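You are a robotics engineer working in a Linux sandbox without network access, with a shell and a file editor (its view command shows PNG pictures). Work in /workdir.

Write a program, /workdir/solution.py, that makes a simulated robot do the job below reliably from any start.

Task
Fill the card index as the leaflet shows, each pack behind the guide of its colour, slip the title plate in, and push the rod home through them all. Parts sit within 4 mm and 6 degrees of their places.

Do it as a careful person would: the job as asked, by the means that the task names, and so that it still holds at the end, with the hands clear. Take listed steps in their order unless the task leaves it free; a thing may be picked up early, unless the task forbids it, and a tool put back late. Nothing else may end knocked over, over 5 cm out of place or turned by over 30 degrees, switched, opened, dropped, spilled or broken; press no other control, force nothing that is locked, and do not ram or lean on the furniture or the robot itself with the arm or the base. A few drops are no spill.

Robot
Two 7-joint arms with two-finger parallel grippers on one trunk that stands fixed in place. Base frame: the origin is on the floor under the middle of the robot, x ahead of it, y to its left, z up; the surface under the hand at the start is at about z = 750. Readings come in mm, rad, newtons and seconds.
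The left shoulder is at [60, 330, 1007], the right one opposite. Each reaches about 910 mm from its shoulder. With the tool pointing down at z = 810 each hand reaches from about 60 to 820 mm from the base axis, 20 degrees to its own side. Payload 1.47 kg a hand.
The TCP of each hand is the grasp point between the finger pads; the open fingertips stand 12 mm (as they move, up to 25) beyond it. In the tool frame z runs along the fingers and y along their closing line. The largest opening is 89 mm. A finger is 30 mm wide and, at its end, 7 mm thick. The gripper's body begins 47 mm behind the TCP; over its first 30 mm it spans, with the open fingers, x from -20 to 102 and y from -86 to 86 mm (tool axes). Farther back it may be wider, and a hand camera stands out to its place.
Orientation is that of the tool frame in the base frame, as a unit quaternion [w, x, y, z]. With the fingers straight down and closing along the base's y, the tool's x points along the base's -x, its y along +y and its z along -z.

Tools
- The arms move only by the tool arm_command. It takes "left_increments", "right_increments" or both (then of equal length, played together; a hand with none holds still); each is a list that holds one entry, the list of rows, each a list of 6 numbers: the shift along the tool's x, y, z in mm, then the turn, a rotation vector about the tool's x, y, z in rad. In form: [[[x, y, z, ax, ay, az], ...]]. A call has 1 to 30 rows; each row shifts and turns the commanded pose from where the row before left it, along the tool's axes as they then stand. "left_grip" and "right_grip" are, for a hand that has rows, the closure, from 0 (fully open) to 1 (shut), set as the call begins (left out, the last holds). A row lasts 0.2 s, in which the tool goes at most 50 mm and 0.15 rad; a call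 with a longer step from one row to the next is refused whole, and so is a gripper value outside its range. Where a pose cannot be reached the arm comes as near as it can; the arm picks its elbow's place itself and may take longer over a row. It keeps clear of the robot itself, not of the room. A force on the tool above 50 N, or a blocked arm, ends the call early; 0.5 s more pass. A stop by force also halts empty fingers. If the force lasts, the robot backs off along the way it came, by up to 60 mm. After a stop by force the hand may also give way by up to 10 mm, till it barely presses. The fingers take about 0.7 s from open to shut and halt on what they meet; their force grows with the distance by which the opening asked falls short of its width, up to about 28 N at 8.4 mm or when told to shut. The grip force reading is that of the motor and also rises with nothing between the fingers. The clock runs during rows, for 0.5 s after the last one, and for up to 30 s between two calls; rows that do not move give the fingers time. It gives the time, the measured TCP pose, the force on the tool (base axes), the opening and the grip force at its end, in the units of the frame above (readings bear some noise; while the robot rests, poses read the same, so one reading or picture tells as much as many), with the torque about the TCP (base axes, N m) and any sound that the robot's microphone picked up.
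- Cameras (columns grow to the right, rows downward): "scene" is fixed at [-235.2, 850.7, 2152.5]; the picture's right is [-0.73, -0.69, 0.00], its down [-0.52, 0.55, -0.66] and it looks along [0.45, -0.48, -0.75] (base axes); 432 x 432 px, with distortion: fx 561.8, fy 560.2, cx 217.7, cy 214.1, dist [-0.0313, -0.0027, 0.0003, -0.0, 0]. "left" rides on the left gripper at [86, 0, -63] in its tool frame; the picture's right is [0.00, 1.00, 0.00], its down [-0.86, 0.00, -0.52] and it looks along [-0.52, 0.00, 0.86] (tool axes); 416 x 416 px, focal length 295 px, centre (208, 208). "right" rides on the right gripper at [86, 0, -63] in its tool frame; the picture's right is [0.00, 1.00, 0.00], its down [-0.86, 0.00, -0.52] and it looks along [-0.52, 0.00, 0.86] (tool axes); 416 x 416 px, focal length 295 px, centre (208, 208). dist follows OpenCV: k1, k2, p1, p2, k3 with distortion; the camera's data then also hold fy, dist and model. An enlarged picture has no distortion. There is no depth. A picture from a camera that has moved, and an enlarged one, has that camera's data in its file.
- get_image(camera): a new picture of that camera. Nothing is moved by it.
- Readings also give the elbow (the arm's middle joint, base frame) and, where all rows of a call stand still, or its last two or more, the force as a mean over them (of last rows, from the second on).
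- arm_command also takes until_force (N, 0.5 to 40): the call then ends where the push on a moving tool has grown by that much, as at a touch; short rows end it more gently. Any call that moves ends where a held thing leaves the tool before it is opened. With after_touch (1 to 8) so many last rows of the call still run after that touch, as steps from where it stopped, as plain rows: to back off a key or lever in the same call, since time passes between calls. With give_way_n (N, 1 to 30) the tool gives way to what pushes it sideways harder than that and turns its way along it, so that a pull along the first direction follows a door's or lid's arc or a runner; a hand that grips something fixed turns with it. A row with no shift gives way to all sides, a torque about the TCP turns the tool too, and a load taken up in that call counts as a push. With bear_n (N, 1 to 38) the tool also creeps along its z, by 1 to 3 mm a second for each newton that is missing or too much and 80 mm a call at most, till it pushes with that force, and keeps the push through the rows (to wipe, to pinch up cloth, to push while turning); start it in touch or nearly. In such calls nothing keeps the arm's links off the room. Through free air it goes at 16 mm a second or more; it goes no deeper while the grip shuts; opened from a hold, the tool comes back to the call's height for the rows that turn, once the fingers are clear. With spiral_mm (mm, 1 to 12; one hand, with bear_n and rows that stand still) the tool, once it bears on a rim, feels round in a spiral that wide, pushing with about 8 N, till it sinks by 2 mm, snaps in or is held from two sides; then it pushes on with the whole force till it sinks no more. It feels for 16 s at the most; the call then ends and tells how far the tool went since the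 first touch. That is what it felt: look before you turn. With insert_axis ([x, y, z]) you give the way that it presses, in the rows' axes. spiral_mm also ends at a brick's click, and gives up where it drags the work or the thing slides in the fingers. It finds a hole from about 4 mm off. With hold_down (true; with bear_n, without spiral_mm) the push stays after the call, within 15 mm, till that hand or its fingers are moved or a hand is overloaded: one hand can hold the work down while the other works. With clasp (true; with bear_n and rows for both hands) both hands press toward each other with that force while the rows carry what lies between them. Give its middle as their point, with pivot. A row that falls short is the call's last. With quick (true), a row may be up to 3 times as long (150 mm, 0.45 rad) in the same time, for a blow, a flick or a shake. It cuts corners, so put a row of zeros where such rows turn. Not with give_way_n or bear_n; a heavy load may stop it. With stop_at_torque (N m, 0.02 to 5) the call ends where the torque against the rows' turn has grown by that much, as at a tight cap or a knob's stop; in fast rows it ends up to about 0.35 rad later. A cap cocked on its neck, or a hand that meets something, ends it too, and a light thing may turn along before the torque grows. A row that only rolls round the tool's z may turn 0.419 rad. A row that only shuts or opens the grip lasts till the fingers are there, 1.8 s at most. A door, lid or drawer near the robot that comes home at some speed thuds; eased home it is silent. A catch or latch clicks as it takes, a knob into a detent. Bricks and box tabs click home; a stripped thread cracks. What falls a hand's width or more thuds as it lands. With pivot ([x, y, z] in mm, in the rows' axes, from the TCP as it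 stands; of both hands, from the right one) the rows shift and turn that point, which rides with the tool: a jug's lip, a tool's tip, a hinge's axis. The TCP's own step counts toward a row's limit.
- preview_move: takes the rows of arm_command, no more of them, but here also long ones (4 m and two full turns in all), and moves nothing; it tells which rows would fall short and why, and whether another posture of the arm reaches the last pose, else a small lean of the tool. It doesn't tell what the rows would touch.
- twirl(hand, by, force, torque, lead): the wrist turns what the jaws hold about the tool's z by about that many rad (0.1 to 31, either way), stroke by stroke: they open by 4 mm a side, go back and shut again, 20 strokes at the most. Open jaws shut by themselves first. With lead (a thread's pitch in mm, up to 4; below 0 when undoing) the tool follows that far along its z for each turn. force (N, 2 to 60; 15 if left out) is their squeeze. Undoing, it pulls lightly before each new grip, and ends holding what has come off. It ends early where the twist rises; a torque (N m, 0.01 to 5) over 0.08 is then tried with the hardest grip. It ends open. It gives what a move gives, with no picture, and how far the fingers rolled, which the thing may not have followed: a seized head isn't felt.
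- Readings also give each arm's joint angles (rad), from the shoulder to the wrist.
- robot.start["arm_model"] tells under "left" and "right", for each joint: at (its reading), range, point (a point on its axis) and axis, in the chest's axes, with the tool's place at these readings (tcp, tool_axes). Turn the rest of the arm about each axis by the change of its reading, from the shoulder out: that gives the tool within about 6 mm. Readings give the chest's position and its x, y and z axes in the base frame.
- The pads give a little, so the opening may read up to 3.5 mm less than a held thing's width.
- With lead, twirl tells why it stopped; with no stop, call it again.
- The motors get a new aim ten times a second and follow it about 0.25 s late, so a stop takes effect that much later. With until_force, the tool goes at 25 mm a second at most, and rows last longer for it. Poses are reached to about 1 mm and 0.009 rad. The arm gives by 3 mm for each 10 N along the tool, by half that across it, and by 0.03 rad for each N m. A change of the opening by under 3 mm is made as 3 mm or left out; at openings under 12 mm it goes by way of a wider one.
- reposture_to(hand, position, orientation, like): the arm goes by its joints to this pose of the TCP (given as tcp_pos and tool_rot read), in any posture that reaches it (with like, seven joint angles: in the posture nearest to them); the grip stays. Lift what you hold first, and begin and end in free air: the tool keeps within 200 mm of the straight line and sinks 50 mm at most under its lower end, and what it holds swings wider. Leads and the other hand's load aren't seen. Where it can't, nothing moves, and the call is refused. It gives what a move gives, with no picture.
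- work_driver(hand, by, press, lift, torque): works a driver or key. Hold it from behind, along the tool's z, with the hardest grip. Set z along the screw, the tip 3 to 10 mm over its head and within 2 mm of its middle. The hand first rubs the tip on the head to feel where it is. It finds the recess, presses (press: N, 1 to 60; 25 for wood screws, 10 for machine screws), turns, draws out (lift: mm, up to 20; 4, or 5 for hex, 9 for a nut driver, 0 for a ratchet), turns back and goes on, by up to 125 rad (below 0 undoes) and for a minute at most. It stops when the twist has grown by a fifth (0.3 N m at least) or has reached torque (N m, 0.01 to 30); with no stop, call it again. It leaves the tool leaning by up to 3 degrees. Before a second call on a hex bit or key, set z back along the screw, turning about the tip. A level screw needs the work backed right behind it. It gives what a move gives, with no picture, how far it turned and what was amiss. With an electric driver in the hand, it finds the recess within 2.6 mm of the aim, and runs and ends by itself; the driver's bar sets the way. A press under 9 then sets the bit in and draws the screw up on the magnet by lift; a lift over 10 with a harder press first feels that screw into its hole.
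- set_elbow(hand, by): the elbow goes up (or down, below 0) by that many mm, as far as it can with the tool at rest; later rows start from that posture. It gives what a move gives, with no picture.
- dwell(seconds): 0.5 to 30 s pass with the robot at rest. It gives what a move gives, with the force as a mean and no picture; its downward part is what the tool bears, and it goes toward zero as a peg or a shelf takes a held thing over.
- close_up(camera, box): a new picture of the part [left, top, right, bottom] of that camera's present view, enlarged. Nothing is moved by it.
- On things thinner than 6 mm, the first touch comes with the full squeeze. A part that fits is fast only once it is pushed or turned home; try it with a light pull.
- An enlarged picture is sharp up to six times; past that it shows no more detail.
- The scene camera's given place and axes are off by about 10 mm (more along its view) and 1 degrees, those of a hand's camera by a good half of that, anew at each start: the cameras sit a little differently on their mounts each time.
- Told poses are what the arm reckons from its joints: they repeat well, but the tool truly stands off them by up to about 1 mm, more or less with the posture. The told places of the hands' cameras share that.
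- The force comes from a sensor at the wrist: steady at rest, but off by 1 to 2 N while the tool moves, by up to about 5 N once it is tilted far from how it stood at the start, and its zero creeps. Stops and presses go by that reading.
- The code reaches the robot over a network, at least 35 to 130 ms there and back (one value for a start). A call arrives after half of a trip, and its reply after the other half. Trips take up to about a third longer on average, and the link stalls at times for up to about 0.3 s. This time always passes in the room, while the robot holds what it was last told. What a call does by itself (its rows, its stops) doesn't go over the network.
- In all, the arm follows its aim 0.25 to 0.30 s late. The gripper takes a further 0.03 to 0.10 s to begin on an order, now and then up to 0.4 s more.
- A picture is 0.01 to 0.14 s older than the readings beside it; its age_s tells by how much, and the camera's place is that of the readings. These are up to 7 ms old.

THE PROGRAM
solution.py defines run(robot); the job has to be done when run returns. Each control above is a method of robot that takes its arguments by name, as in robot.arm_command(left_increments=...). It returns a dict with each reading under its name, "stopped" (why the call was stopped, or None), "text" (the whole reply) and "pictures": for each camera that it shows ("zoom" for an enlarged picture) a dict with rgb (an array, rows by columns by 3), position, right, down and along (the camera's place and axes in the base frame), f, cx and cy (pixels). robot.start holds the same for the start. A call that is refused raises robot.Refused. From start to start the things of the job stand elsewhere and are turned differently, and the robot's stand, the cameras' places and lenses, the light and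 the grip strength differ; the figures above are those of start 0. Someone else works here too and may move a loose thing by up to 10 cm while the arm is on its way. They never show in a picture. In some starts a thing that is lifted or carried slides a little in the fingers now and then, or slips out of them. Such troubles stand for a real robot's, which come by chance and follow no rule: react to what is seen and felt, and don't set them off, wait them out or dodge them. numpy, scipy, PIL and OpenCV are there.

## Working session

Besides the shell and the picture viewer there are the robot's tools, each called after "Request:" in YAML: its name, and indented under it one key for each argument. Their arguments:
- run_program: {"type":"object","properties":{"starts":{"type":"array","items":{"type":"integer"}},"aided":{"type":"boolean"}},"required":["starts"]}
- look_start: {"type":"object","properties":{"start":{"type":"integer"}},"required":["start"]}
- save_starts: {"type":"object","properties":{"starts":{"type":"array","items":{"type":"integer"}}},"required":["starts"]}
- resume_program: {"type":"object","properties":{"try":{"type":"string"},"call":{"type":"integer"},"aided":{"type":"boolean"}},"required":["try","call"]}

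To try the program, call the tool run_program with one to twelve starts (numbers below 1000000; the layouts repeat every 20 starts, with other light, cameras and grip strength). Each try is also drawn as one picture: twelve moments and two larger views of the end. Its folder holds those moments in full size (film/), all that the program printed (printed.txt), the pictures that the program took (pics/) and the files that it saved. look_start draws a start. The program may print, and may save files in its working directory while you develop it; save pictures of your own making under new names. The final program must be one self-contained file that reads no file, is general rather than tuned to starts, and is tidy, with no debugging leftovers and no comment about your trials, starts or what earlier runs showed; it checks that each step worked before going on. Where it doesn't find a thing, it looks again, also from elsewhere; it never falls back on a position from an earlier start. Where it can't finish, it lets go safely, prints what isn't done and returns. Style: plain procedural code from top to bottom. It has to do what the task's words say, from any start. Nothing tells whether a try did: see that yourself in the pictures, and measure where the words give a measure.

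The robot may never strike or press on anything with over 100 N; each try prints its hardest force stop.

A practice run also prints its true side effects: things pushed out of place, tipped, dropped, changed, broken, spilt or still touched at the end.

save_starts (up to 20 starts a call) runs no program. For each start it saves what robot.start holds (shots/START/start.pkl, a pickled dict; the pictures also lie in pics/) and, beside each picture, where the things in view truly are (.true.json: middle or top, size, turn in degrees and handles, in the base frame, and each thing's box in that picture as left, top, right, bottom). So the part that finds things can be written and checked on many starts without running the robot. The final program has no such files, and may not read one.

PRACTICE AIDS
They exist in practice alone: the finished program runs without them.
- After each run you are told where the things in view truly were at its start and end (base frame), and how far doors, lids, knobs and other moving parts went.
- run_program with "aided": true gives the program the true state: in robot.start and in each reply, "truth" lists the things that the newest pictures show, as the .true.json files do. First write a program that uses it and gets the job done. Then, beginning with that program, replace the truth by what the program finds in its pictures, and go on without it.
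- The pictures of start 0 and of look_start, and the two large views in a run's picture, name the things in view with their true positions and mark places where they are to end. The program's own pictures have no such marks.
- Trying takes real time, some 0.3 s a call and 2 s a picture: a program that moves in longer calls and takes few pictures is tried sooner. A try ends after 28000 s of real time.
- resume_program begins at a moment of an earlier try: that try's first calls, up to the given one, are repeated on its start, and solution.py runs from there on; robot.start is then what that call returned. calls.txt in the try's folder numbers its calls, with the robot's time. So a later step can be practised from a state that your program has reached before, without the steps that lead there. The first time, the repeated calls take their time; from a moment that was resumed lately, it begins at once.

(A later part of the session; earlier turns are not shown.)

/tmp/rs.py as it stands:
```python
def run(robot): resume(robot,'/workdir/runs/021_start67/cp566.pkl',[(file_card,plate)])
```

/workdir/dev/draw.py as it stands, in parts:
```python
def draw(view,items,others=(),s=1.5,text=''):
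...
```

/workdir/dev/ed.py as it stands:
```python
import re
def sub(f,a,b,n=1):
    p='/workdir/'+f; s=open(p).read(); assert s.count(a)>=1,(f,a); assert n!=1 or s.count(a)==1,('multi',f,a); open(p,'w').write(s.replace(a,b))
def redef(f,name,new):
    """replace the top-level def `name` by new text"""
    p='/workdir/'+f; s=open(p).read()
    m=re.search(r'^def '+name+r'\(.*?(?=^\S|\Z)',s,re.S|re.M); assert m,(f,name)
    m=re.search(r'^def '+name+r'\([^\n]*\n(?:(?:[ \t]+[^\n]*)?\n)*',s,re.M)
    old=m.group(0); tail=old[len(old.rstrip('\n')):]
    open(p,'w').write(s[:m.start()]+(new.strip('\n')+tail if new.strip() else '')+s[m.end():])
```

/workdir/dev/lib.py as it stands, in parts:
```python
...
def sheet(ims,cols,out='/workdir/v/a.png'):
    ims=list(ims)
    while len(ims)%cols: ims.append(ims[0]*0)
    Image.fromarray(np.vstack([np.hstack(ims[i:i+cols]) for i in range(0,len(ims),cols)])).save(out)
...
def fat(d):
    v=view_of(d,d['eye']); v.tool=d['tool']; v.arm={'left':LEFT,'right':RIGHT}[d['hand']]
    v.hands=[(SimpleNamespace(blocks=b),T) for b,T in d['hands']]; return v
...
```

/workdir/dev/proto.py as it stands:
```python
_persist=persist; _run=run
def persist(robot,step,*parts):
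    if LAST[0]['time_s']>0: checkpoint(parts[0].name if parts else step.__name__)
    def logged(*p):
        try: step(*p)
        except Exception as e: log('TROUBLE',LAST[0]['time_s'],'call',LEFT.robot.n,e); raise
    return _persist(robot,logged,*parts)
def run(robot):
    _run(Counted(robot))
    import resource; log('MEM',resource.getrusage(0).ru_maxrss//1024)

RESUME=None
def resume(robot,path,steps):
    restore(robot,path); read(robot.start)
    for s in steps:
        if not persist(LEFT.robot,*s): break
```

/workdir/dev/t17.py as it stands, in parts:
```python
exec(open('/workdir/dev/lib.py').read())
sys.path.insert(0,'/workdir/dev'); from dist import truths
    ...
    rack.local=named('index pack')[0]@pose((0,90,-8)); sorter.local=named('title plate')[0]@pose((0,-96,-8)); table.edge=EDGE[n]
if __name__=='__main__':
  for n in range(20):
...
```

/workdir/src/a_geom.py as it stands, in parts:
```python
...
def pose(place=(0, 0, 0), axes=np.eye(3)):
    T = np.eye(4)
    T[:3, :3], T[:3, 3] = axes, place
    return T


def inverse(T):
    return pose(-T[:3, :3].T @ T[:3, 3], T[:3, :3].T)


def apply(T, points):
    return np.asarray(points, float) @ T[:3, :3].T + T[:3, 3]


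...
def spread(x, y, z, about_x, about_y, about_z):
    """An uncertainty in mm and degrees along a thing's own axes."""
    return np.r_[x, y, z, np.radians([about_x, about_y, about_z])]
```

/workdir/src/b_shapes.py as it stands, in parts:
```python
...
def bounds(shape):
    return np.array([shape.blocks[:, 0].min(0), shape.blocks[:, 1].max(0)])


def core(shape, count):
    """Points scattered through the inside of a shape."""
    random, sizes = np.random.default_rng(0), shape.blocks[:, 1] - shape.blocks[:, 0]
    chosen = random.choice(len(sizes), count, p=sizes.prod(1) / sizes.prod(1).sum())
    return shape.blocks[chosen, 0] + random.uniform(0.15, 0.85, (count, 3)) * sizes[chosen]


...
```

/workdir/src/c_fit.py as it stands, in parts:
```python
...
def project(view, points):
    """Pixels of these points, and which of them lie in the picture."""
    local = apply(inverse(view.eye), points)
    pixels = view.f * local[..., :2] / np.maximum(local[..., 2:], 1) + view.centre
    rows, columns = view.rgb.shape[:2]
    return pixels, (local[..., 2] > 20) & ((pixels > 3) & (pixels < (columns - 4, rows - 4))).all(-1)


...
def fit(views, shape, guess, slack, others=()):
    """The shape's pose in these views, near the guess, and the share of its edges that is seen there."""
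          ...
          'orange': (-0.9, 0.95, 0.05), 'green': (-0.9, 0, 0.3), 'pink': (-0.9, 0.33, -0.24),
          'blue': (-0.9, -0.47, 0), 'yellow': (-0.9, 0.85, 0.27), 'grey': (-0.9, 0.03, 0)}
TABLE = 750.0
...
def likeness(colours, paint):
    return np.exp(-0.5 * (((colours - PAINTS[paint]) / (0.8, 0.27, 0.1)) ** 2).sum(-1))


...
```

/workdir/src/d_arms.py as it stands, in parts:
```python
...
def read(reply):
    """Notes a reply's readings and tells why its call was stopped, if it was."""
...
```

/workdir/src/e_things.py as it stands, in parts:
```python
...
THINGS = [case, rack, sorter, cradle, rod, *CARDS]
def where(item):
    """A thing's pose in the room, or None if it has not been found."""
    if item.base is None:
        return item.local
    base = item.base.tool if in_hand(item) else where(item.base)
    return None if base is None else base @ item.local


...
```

View /workdir/v/a.png

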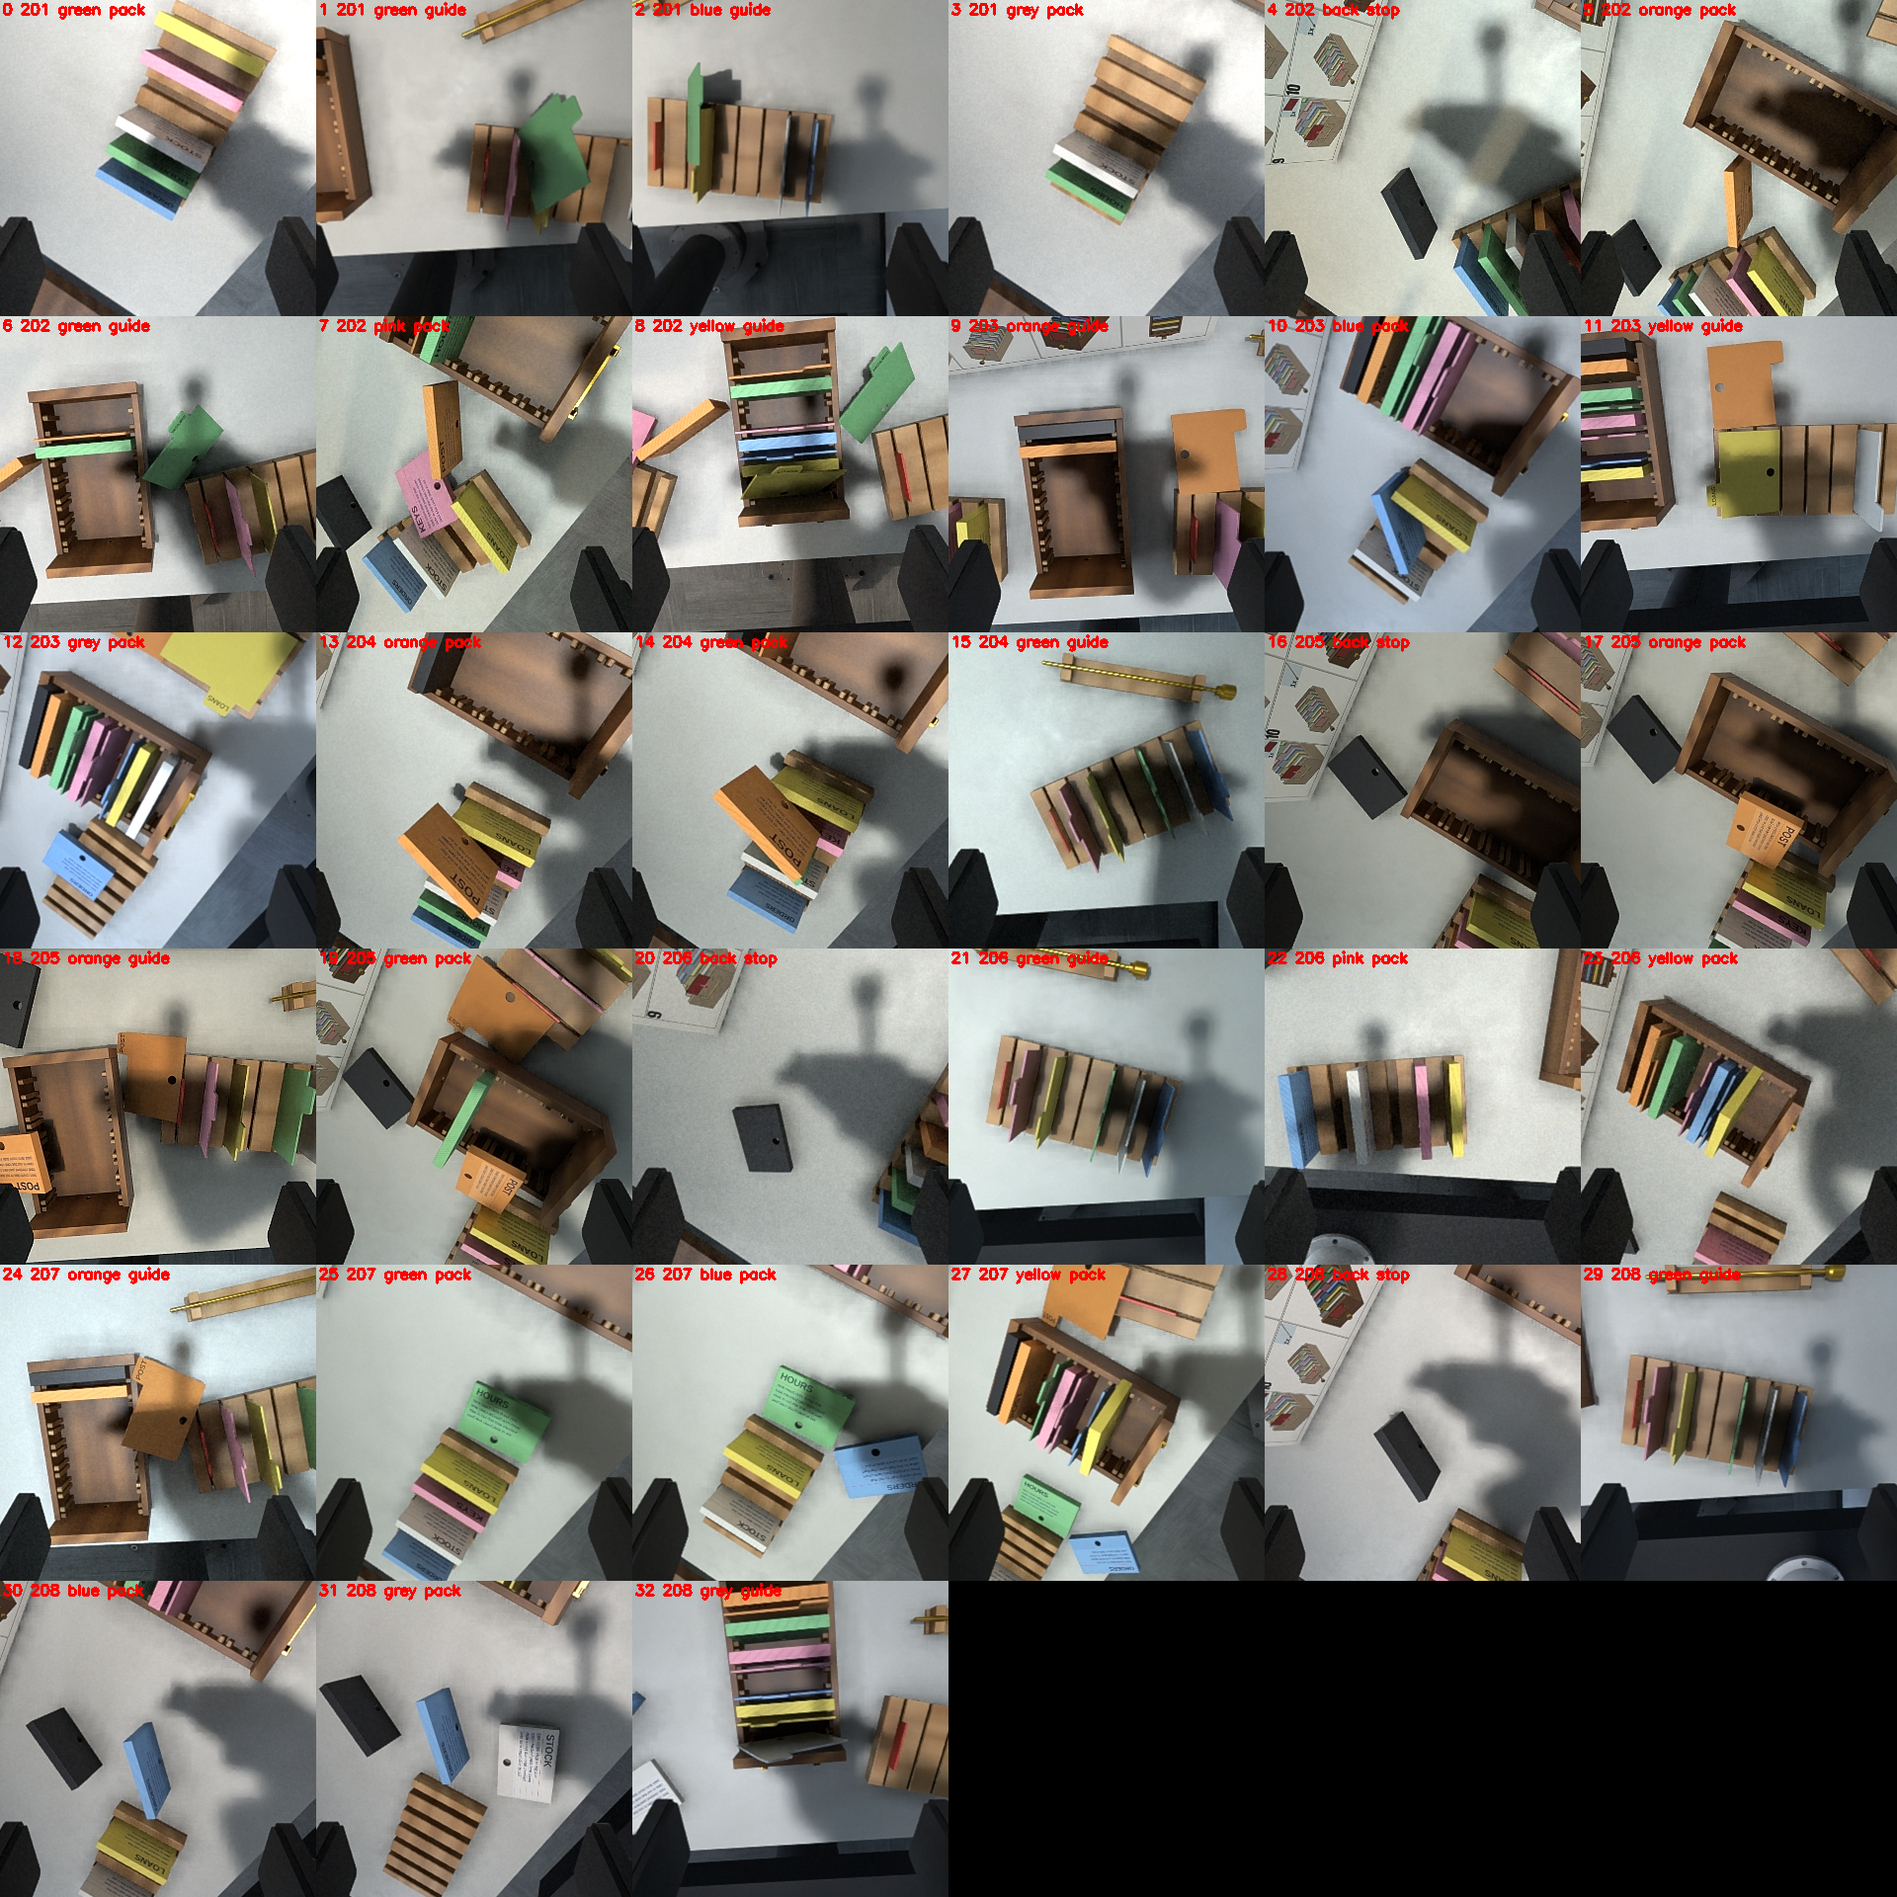

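```bash
cd /workdir && cat dev/draw.py && cat > src/h_fallen.py <<'E'


# ---------------------------------------------------------------- finding a part that has fallen

def known_scene(view, others):
    """Pixel by pixel: the depth of the known things, the likeness to their paint, and whether they have an edge."""
    rows, columns = np.indices(view.rgb.shape[:2], np.float32)
    rays = np.array([(columns - view.centre[0]) / view.f, (rows - view.centre[1]) / view.f, np.ones_like(rows)])
    depth = (TABLE - view.eye[2, 3]) / np.minimum(np.tensordot(view.eye[2, :3], rays, 1), -0.01)
    expected, faces = likeness(view.colours, 'table'), np.zeros_like(rows)
    solids = [(item.shape, where(item), item.paint or 'wood') for item in others]
    for shape, T, paint in solids + [(*hand, 'black') for hand in view.hands]:
        eye, before = inverse(T) @ view.eye, depth.copy()
        steps = 1 / np.tensordot(eye[:3, :3] + 1e-9, rays, 1).astype(np.float32)
        for ends in (shape.blocks - eye[:3, 3]).astype(np.float32):
            a, b = ends[:, :, None, None] * steps
            enter, leave = np.minimum(a, b), np.maximum(a, b).min(0)
            front = enter.max(0)
            hit = (front < leave) & (front > 0) & (front < depth)
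            depth[hit], faces[hit] = front[hit], faces.max() + 1 + enter[:, hit].argmax(0)
        expected[depth < before] = likeness(view.colours[depth < before], paint)
    return depth, expected, cv2.morphologyEx(faces, cv2.MORPH_GRADIENT, np.ones((5, 5))) > 0


def clues(view, item):
    """What in a view speaks for this thing: its paint and edges where the known things do not explain them."""
    depth, expected, known_edges = known_scene(view, [other for other in found_things() if other is not item])
    paint = likeness(view.colours, item.paint)
    edges = ((cv2.Sobel(view.tones, -1, 1, 0) + 1j * cv2.Sobel(view.tones, -1, 0, 1)) ** 2).sum(2)
    edges = edges / (abs(edges) + 0.35 ** 2) * np.where(known_edges, 0.2, 1)
    layers = np.dstack([(paint - expected - 0.03) / (paint + expected + 0.1), edges.real, edges.imag])
    return view, np.pad(depth[1:-1, 1:-1], 1), layers.astype(np.float32)


def appraise(evidence, shape, axes, middles, blur):
    """How well each of many poses, given by its axes and its middle, explains the clues."""
    random, size = np.random.default_rng(0), np.ptp(bounds(shape), axis=0)
    edges = shape.edges[shape.edges[:, 4] == 0] if size[1] < size[0] else shape.edges
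    edges = edges[np.linspace(0, len(edges) - 1, 48).astype(int)]
    points = np.float32(np.vstack([edges[:, :3], core(shape, 80, 0)]) - bounds(shape).mean(0))
    scores = 0
    for view, depth, layers in evidence:
        layers = cv2.GaussianBlur(layers, (0, 0), blur).reshape(-1, 3)
        R, t = np.float32(view.eye[:3, :3].T @ axes), np.float32((middles - view.eye[:3, 3]) @ view.eye[:3, :3])
        x, y, z = np.moveaxis(R @ points.T + t[..., None], 1, 0)
        column, row = (np.clip(view.f * u / z + c + 0.5, 0, len(depth) - 1).astype(int)
                       for u, c in zip((x, y), view.centre))
        seen = layers[row * len(depth) + column] * (z < depth[row, column] + 3)[..., None]
        dx, dy, dz = np.moveaxis(R @ np.float32(edges[:, 3:6].T), 1, 0)
        along = dx - dz * x[:, :48] / z[:, :48] + 1j * (dy - dz * y[:, :48] / z[:, :48])
        lines = -(along ** 2 / (abs(along) + 0.01) * (seen[:, :48, 1] - 1j * seen[:, :48, 2])).real.mean(1)
        facing = abs(np.einsum('nij,ni->nj', R, t / np.linalg.norm(t, axis=1, keepdims=True))) @ (size.min() / size)
        scores = scores + facing * seen[:, 48:, 0].mean(1) + 0.5 * np.sqrt(blur) * lines
    return scores / len(evidence)


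def candidates(evidence, item, last, count=6000):
    """Likely poses of a thing that fell from the pose `last`: one search each for lying, standing and leaning."""
    random, middle = np.random.default_rng(0), bounds(item.shape).mean(0)
    poses = []
    for tilt, tilts, heights in ((90, 0, (3, 3)), (0, 12, (35, 85)), (45, 90, (10, 90))):
        angles = np.c_[random.uniform(0, 360, count), random.normal(tilt, tilts, count),
                       180 * random.integers(0, 2, count) * (tilt > 0) + random.normal(0, tilts, count)]
        axes = Rotation.from_euler('ZXY', angles, degrees=True).as_matrix()
        middles = np.c_[random.normal(apply(last, middle)[:2], 60, (count, 2)), TABLE + random.uniform(*heights, count)]
        for blur in np.geomspace(6, 1.2, 14):
            best = np.argsort(-appraise(evidence, item.shape, axes, middles, blur))[:60]
            steps = random.normal(size=(900, 6)) * random.random((900, 1)) * blur
            steps[:60] = 0
            best = np.tile(best, 15)
            axes = Rotation.from_rotvec(0.06 * steps[:, 3:]).as_matrix() @ axes[best]
            middles = middles[best] + 2.5 * steps[:, :3]
        poses.append(pose(middles[0], axes[0]) @ pose(-middle))
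    return poses
E
cat > /tmp/e.py <<'E'
exec(open('/workdir/dev/ed.py').read())
sub('src/b_shapes.py','''def core(shape, count):
    """Points scattered through the inside of a shape."""''','''def core(shape, count, skin=0.15):
    """Points scattered through the inside of a shape."""''')
sub('src/b_shapes.py',"random.uniform(0.15, 0.85, (count, 3))","random.uniform(skin, 1 - skin, (count, 3))")
sub('src/c_fit.py',"'grey': (-0.9, 0.03, 0)}","'grey': (-0.9, 0.03, 0),\n          'table': (-0.4, 0, 0)}")
redef('src/e_things.py','scenery','''
def found_things():
    return [item for item in THINGS if where(item) is not None]


def scenery(*but):
    """Everything else that has been found, as solids that may hide an edge."""
    return [(item.shape, where(item)) for item in found_things() if not any(item is other for other in but)]
''')
E
python3 /tmp/e.py; cat > dev/t18.py <<'E'
exec(open('/workdir/dev/lib.py').read())
FALLS=sorted(glob.glob('/workdir/runs/028_*/fall*.pkl'))
def load_fall(f):
    d=pickle.load(open(f,'rb')); by={t.name:t for t in THINGS}
    for k,(b,l) in d['things'].items(): by[k].base,by[k].local=by.get(b),l
    return by[d['name']],d['last'],[fat(v) for v in d['views']]
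def tile(v,solids,others,text,c=None,half=100):
    im=draw(v,solids,others,text=''); s=im.shape[0]/416
    c=np.clip(project(v,apply(solids[0][1],bounds(solids[0][0]).mean(0)))[0],half,416-half)
    im=np.ascontiguousarray(im[int((c[1]-half)*s):,int((c[0]-half)*s):][:int(2*half*s),:int(2*half*s)])
    cv2.putText(im,text,(2,14),0,0.5,(255,0,0),2); return im
if __name__=='__main__':
    ims=[]
    for k,f in enumerate(FALLS):
        part,last,V=load_fall(f); t=time.time()
        ev=[clues(v,part) for v in V]; t1=time.time()
        C=candidates(ev,part,last); m=bounds(part.shape).mean(0)
        sc=appraise(ev,part.shape,np.array([T[:3,:3] for T in C]),np.array([apply(T,m) for T in C]),1.2)
        T=C[sc.argmax()]; t2=time.time()
        T,q=fit(V,part.shape,T,spread(3,3,3,3,3,3),scenery(part))
        print(k,part.name,sc,round(q,2),apply(T,m).round(),f'{t1-t:.1f} {t2-t1:.1f}')
        ims.append(tile(V[1],[(part.shape,T)],scenery(part),f'{k} {part.name} {q:.2f}'))
    sheet(ims,6)
E
python3 dev/t18.py
```

```text
def draw(view,items,others=(),s=1.5,text=''):
    im=view.rgb/max(np.percentile(view.rgb,98),1); im=(255*np.clip(im,0,1)**0.8).astype('u1')
    im=cv2.resize(im,None,fx=s,fy=s,interpolation=cv2.INTER_CUBIC)
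    for k,(shape,T) in enumerate(items):
        px,n,_=trace(view,shape,T,[o for o in list(others)+list(items) if o[1] is not T])
        for p in (px+0.5)*s-0.5:
            cv2.circle(im,(int(p[0]*16),int(p[1]*16)),8,[(0,255,255),(255,0,255),(0,255,0),(255,255,0)][k%4],-1,cv2.LINE_AA,4)
    cv2.putText(im,text,(4,16),0,0.5,(255,255,0),1)
    return im
def pv(T): return np.r_[T[:3,3],Rotation.from_matrix(T[:3,:3]).as_euler('xyz',degrees=True)].round(2)
def dv(A,B):
    d=between(A,B); d[3:]=np.degrees(d[3:]); return d.round(2)
0 green pack [0.42 0.42 0.42] 0.76 [557. 305. 795.] 0.5 1.4
1 green guide [0.34 0.49 0.48] 0.52 [ 535. -297.  839.] 0.5 1.4
2 blue guide [0.19 0.32 0.26] 0.61 [ 467. -413.  801.] 0.4 1.4
3 grey pack [0.23 0.24 0.24] 0.74 [561. 269. 795.] 0.4 1.4
4 back stop [0.36 0.39 0.39] 0.87 [635. 373. 785.] 0.4 1.4
5 orange pack [0.56 0.58 0.57] 0.87 [532. 153. 787.] 0.5 1.5
6 green guide [0.59 0.68 0.6 ] 0.72 [550. -76. 787.] 0.5 1.4
7 pink pack [0.69 0.69 0.68] 0.79 [521. 257. 776.] 0.4 1.4
8 yellow guide [0.27 0.32 0.32] 0.7 [462.  27. 820.] 0.4 1.4
9 orange guide [0.84 0.84 0.84] 0.8 [ 526. -184.  763.] 0.5 1.4
10 blue pack [0.29 0.46 0.43] 0.81 [458. 160. 813.] 0.5 1.5
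11 yellow guide [0.65 0.74 0.74] 0.69 [ 419. -171.  792.] 0.5 1.5
12 grey pack [0.22 0.28 0.27] 0.67 [415. -10. 796.] 0.5 1.4
13 orange pack [0.4  0.64 0.64] 0.82 [453. 173. 869.] 0.4 1.4
14 green pack [0.25 0.24 0.26] 0.42 [445. 220. 810.] 0.4 1.4
15 green guide [0.3  0.38 0.33] 0.66 [ 464. -384.  805.] 0.4 1.4
16 back stop [0.34 0.33 0.34] 0.79 [665.  52. 757.] 0.5 1.4
17 orange pack [0.49 0.45 0.49] 0.92 [462.  56. 801.] 0.4 1.4
18 orange guide [0.64 0.63 0.63] 0.81 [ 554. -123.  768.] 0.4 1.4
19 green pack [0.49 0.51 0.51] 0.81 [525. -28. 824.] 0.4 1.4
20 back stop [0.47 0.47 0.48] 0.81 [544. 409. 756.] 0.4 1.3
21 green guide [0.11 0.27 0.23] 0.69 [ 377. -328.  805.] 0.4 1.4
22 pink pack [0.41 0.44 0.44] 0.82 [339. 216. 796.] 0.3 1.0
23 yellow pack [0.42 0.43 0.41] 0.77 [441.  -0. 815.] 0.4 1.4
24 orange guide [0.56 0.56 0.62] 0.74 [585.  13. 796.] 0.5 1.5
25 green pack [0.93 0.95 0.93] 0.77 [531. 307. 756.] 0.5 1.4
26 blue pack [0.72 0.71 0.72] 0.84 [408. 326. 757.] 0.4 1.4
27 yellow pack [0.24 0.46 0.43] 0.76 [500.  94. 817.] 0.4 1.4
28 back stop [0.35 0.36 0.37] 0.74 [544. 282. 785.] 0.4 1.2
29 green guide [0.05 0.28 0.28] 0.69 [ 348. -250.  804.] 0.4 1.3
30 blue pack [0.53 0.53 0.53] 0.83 [428. 239. 787.] 0.4 1.4
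31 grey pack [0.21 0.29 0.22] 0.63 [545. 283. 782.] 0.4 1.4
32 grey guide [0.19 0.21 0.21] 0.67 [399.   1. 823.] 0.4 1.4
```

View /workdir/v/a.png

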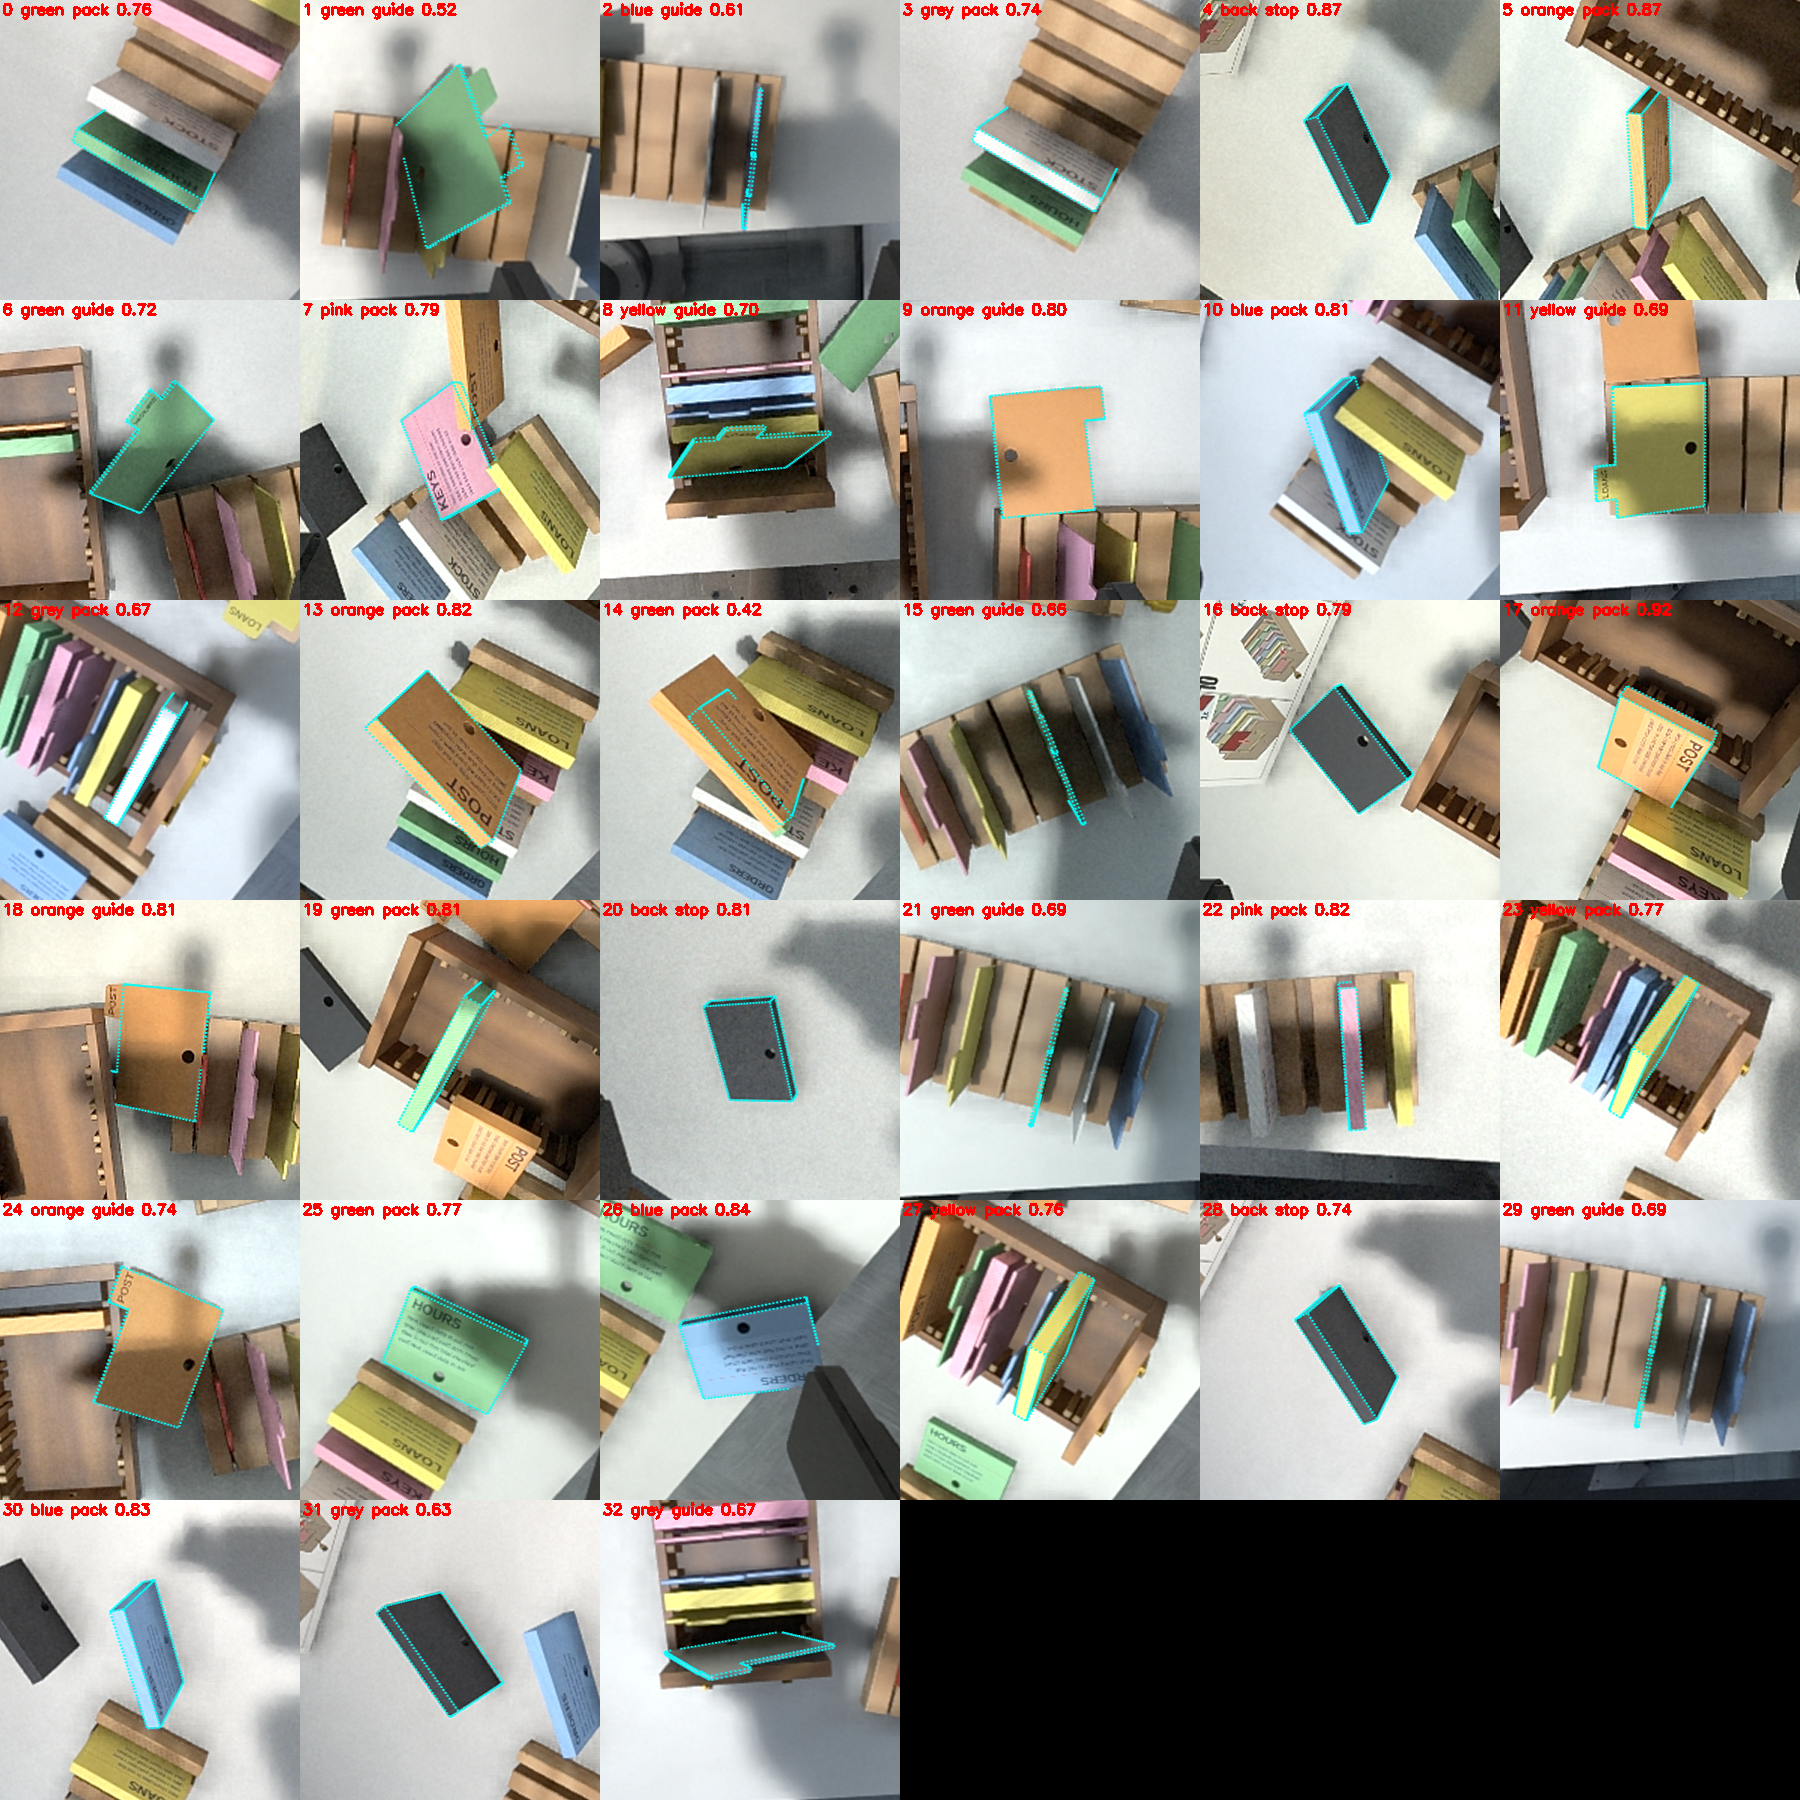

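```bash
cd /workdir && ls -la . src dev && wc -l src/*.py && cat dev/mk.sh dev/rs.sh dev/sum.sh
```

```text
.:
total 100
drwxr-xr-x 10 agent agent  4096 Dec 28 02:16 .
drwxr-xr-x 22 root  root   4096 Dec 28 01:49 ..
drwxr-xr-x  2 agent agent  4096 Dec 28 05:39 __pycache__
drwxr-xr-x  2 agent agent  4096 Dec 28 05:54 dev
drwxr-xr-x  2 agent agent  4096 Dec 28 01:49 pics
drwxr-xr-x 68 agent agent  4096 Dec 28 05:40 runs
drwxr-xr-x 62 agent agent  4096 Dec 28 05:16 shots
-rw-r--r--  1 agent agent 58244 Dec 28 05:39 solution.py
drwxr-xr-x  2 agent agent  4096 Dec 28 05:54 src
drwxr-xr-x  3 agent agent  4096 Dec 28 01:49 start0
drwxr-xr-x  2 agent agent  4096 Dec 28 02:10 v

dev:
total 176
drwxr-xr-x  2 agent agent 4096 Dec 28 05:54 .
drwxr-xr-x 10 agent agent 4096 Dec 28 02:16 ..
-rw-r--r--  1 agent agent 4872 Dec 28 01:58 base.py
-rw-r--r--  1 agent agent  815 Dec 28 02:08 casecams.pkl
-rw-r--r--  1 agent agent  614 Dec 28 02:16 collect.py
-rw-r--r--  1 agent agent  858 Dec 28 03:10 collect2.py
-rw-r--r--  1 agent agent  857 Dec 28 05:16 dist.py
-rw-r--r--  1 agent agent  742 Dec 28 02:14 draw.py
-rw-r--r--  1 agent agent  889 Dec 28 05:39 drop.py
-rw-r--r--  1 agent agent  596 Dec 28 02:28 ed.py
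-rw-r--r--  1 agent agent  739 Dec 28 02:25 exp1.py
-rw-r--r--  1 agent agent  509 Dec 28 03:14 exp2.py
-rw-r--r--  1 agent agent 3686 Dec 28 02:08 fitgeo.py
-rw-r--r--  1 agent agent  394 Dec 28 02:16 hooks.py
-rw-r--r--  1 agent agent 4393 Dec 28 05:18 lib.py
-rwxr-xr-x  1 agent agent  194 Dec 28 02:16 mk.sh
-rw-r--r--  1 agent agent  489 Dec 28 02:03 mont.py
-rw-r--r--  1 agent agent 1485 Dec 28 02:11 plan.py
-rw-r--r--  1 agent agent  579 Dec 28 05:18 proto.py
-rw-r--r--  1 agent agent 1330 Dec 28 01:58 rect.py
-rwxr-xr-x  1 agent agent  179 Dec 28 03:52 rs.sh
-rw-r--r--  1 agent agent  457 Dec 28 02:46 show.py
-rwxr-xr-x  1 agent agent  319 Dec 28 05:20 sum.sh
-rw-r--r--  1 agent agent  688 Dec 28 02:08 t1.py
-rw-r--r--  1 agent agent  200 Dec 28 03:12 t10.py
-rw-r--r--  1 agent agent 1029 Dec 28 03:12 t11.py
-rw-r--r--  1 agent agent 1057 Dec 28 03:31 t12.py
-rw-r--r--  1 agent agent  827 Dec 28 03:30 t13.py
-rw-r--r--  1 agent agent  770 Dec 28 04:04 t14.py
-rw-r--r--  1 agent agent  674 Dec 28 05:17 t15.py
-rw-r--r--  1 agent agent  496 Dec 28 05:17 t16.py
-rw-r--r--  1 agent agent 2413 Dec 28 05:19 t17.py
-rw-r--r--  1 agent agent 1319 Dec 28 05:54 t18.py
-rw-r--r--  1 agent agent 3358 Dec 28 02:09 t2.py
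-rw-r--r--  1 agent agent  684 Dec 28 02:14 t3.py
-rw-r--r--  1 agent agent 1229 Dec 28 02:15 t4.py
-rw-r--r--  1 agent agent  240 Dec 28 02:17 t5.py
-rw-r--r--  1 agent agent  359 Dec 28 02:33 t6.py
-rw-r--r--  1 agent agent 1139 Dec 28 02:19 t7.py
-rw-r--r--  1 agent agent  274 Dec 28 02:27 t8.py
-rw-r--r--  1 agent agent  796 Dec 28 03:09 t9.py
-rw-r--r--  1 agent agent 3830 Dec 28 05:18 trace.py

src:
total 88
drwxr-xr-x  2 agent agent  4096 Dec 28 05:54 .
drwxr-xr-x 10 agent agent  4096 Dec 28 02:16 ..
-rw-r--r--  1 agent agent  1868 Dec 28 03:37 a_geom.py
-rw-r--r--  1 agent agent  4840 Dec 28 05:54 b_shapes.py
-rw-r--r--  1 agent agent 10303 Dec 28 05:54 c_fit.py
-rw-r--r--  1 agent agent  7918 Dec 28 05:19 d_arms.py
-rw-r--r--  1 agent agent  4262 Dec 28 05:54 e_things.py
-rw-r--r--  1 agent agent  6494 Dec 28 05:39 f_survey.py
-rw-r--r--  1 agent agent  4039 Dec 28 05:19 g_case.py
-rw-r--r--  1 agent agent  5841 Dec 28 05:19 h_cards.py
-rw-r--r--  1 agent agent  4860 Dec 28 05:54 h_fallen.py
-rw-r--r--  1 agent agent  4519 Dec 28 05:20 i_rod.py
-rw-r--r--  1 agent agent   917 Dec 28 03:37 j_run.py
   69 src/a_geom.py
  116 src/b_shapes.py
  201 src/c_fit.py
  185 src/d_arms.py
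  107 src/e_things.py
  159 src/f_survey.py
   82 src/g_case.py
  130 src/h_cards.py
   74 src/h_fallen.py
  113 src/i_rod.py
   30 src/j_run.py
 1266 total
#!/bin/bash
cd /workdir
if [ -z "$1" ]; then cat src/*.py > solution.py; else cat src/*.py dev/hooks.py dev/draw.py "$@" > solution.py; fi
python3 -m py_compile solution.py && wc -l solution.py
#!/bin/bash
# rs.sh RUN CALL 'steps'
cd /workdir; echo "def run(robot): resume(robot,'/workdir/runs/$1/cp$2.pkl',$3)" > /tmp/rs.py; dev/mk.sh dev/trace.py dev/proto.py /tmp/rs.py
#!/bin/bash
for r in /workdir/runs/$1_*; do echo "## $(basename $r) $(grep MEM $r/log.txt)"; awk '/^==/{s=$0} /STOP|SHORT|ELBOW|TROUBLE/{ if ($0 !~ /changed by as much/ || s !~ /thread_rod|turn_case/) print substr(s,4,12) ": " substr($0,1,'${2:-110}')}' $r/log.txt | grep -v 'TROUBLE.*did not get there (stopped'; done
```

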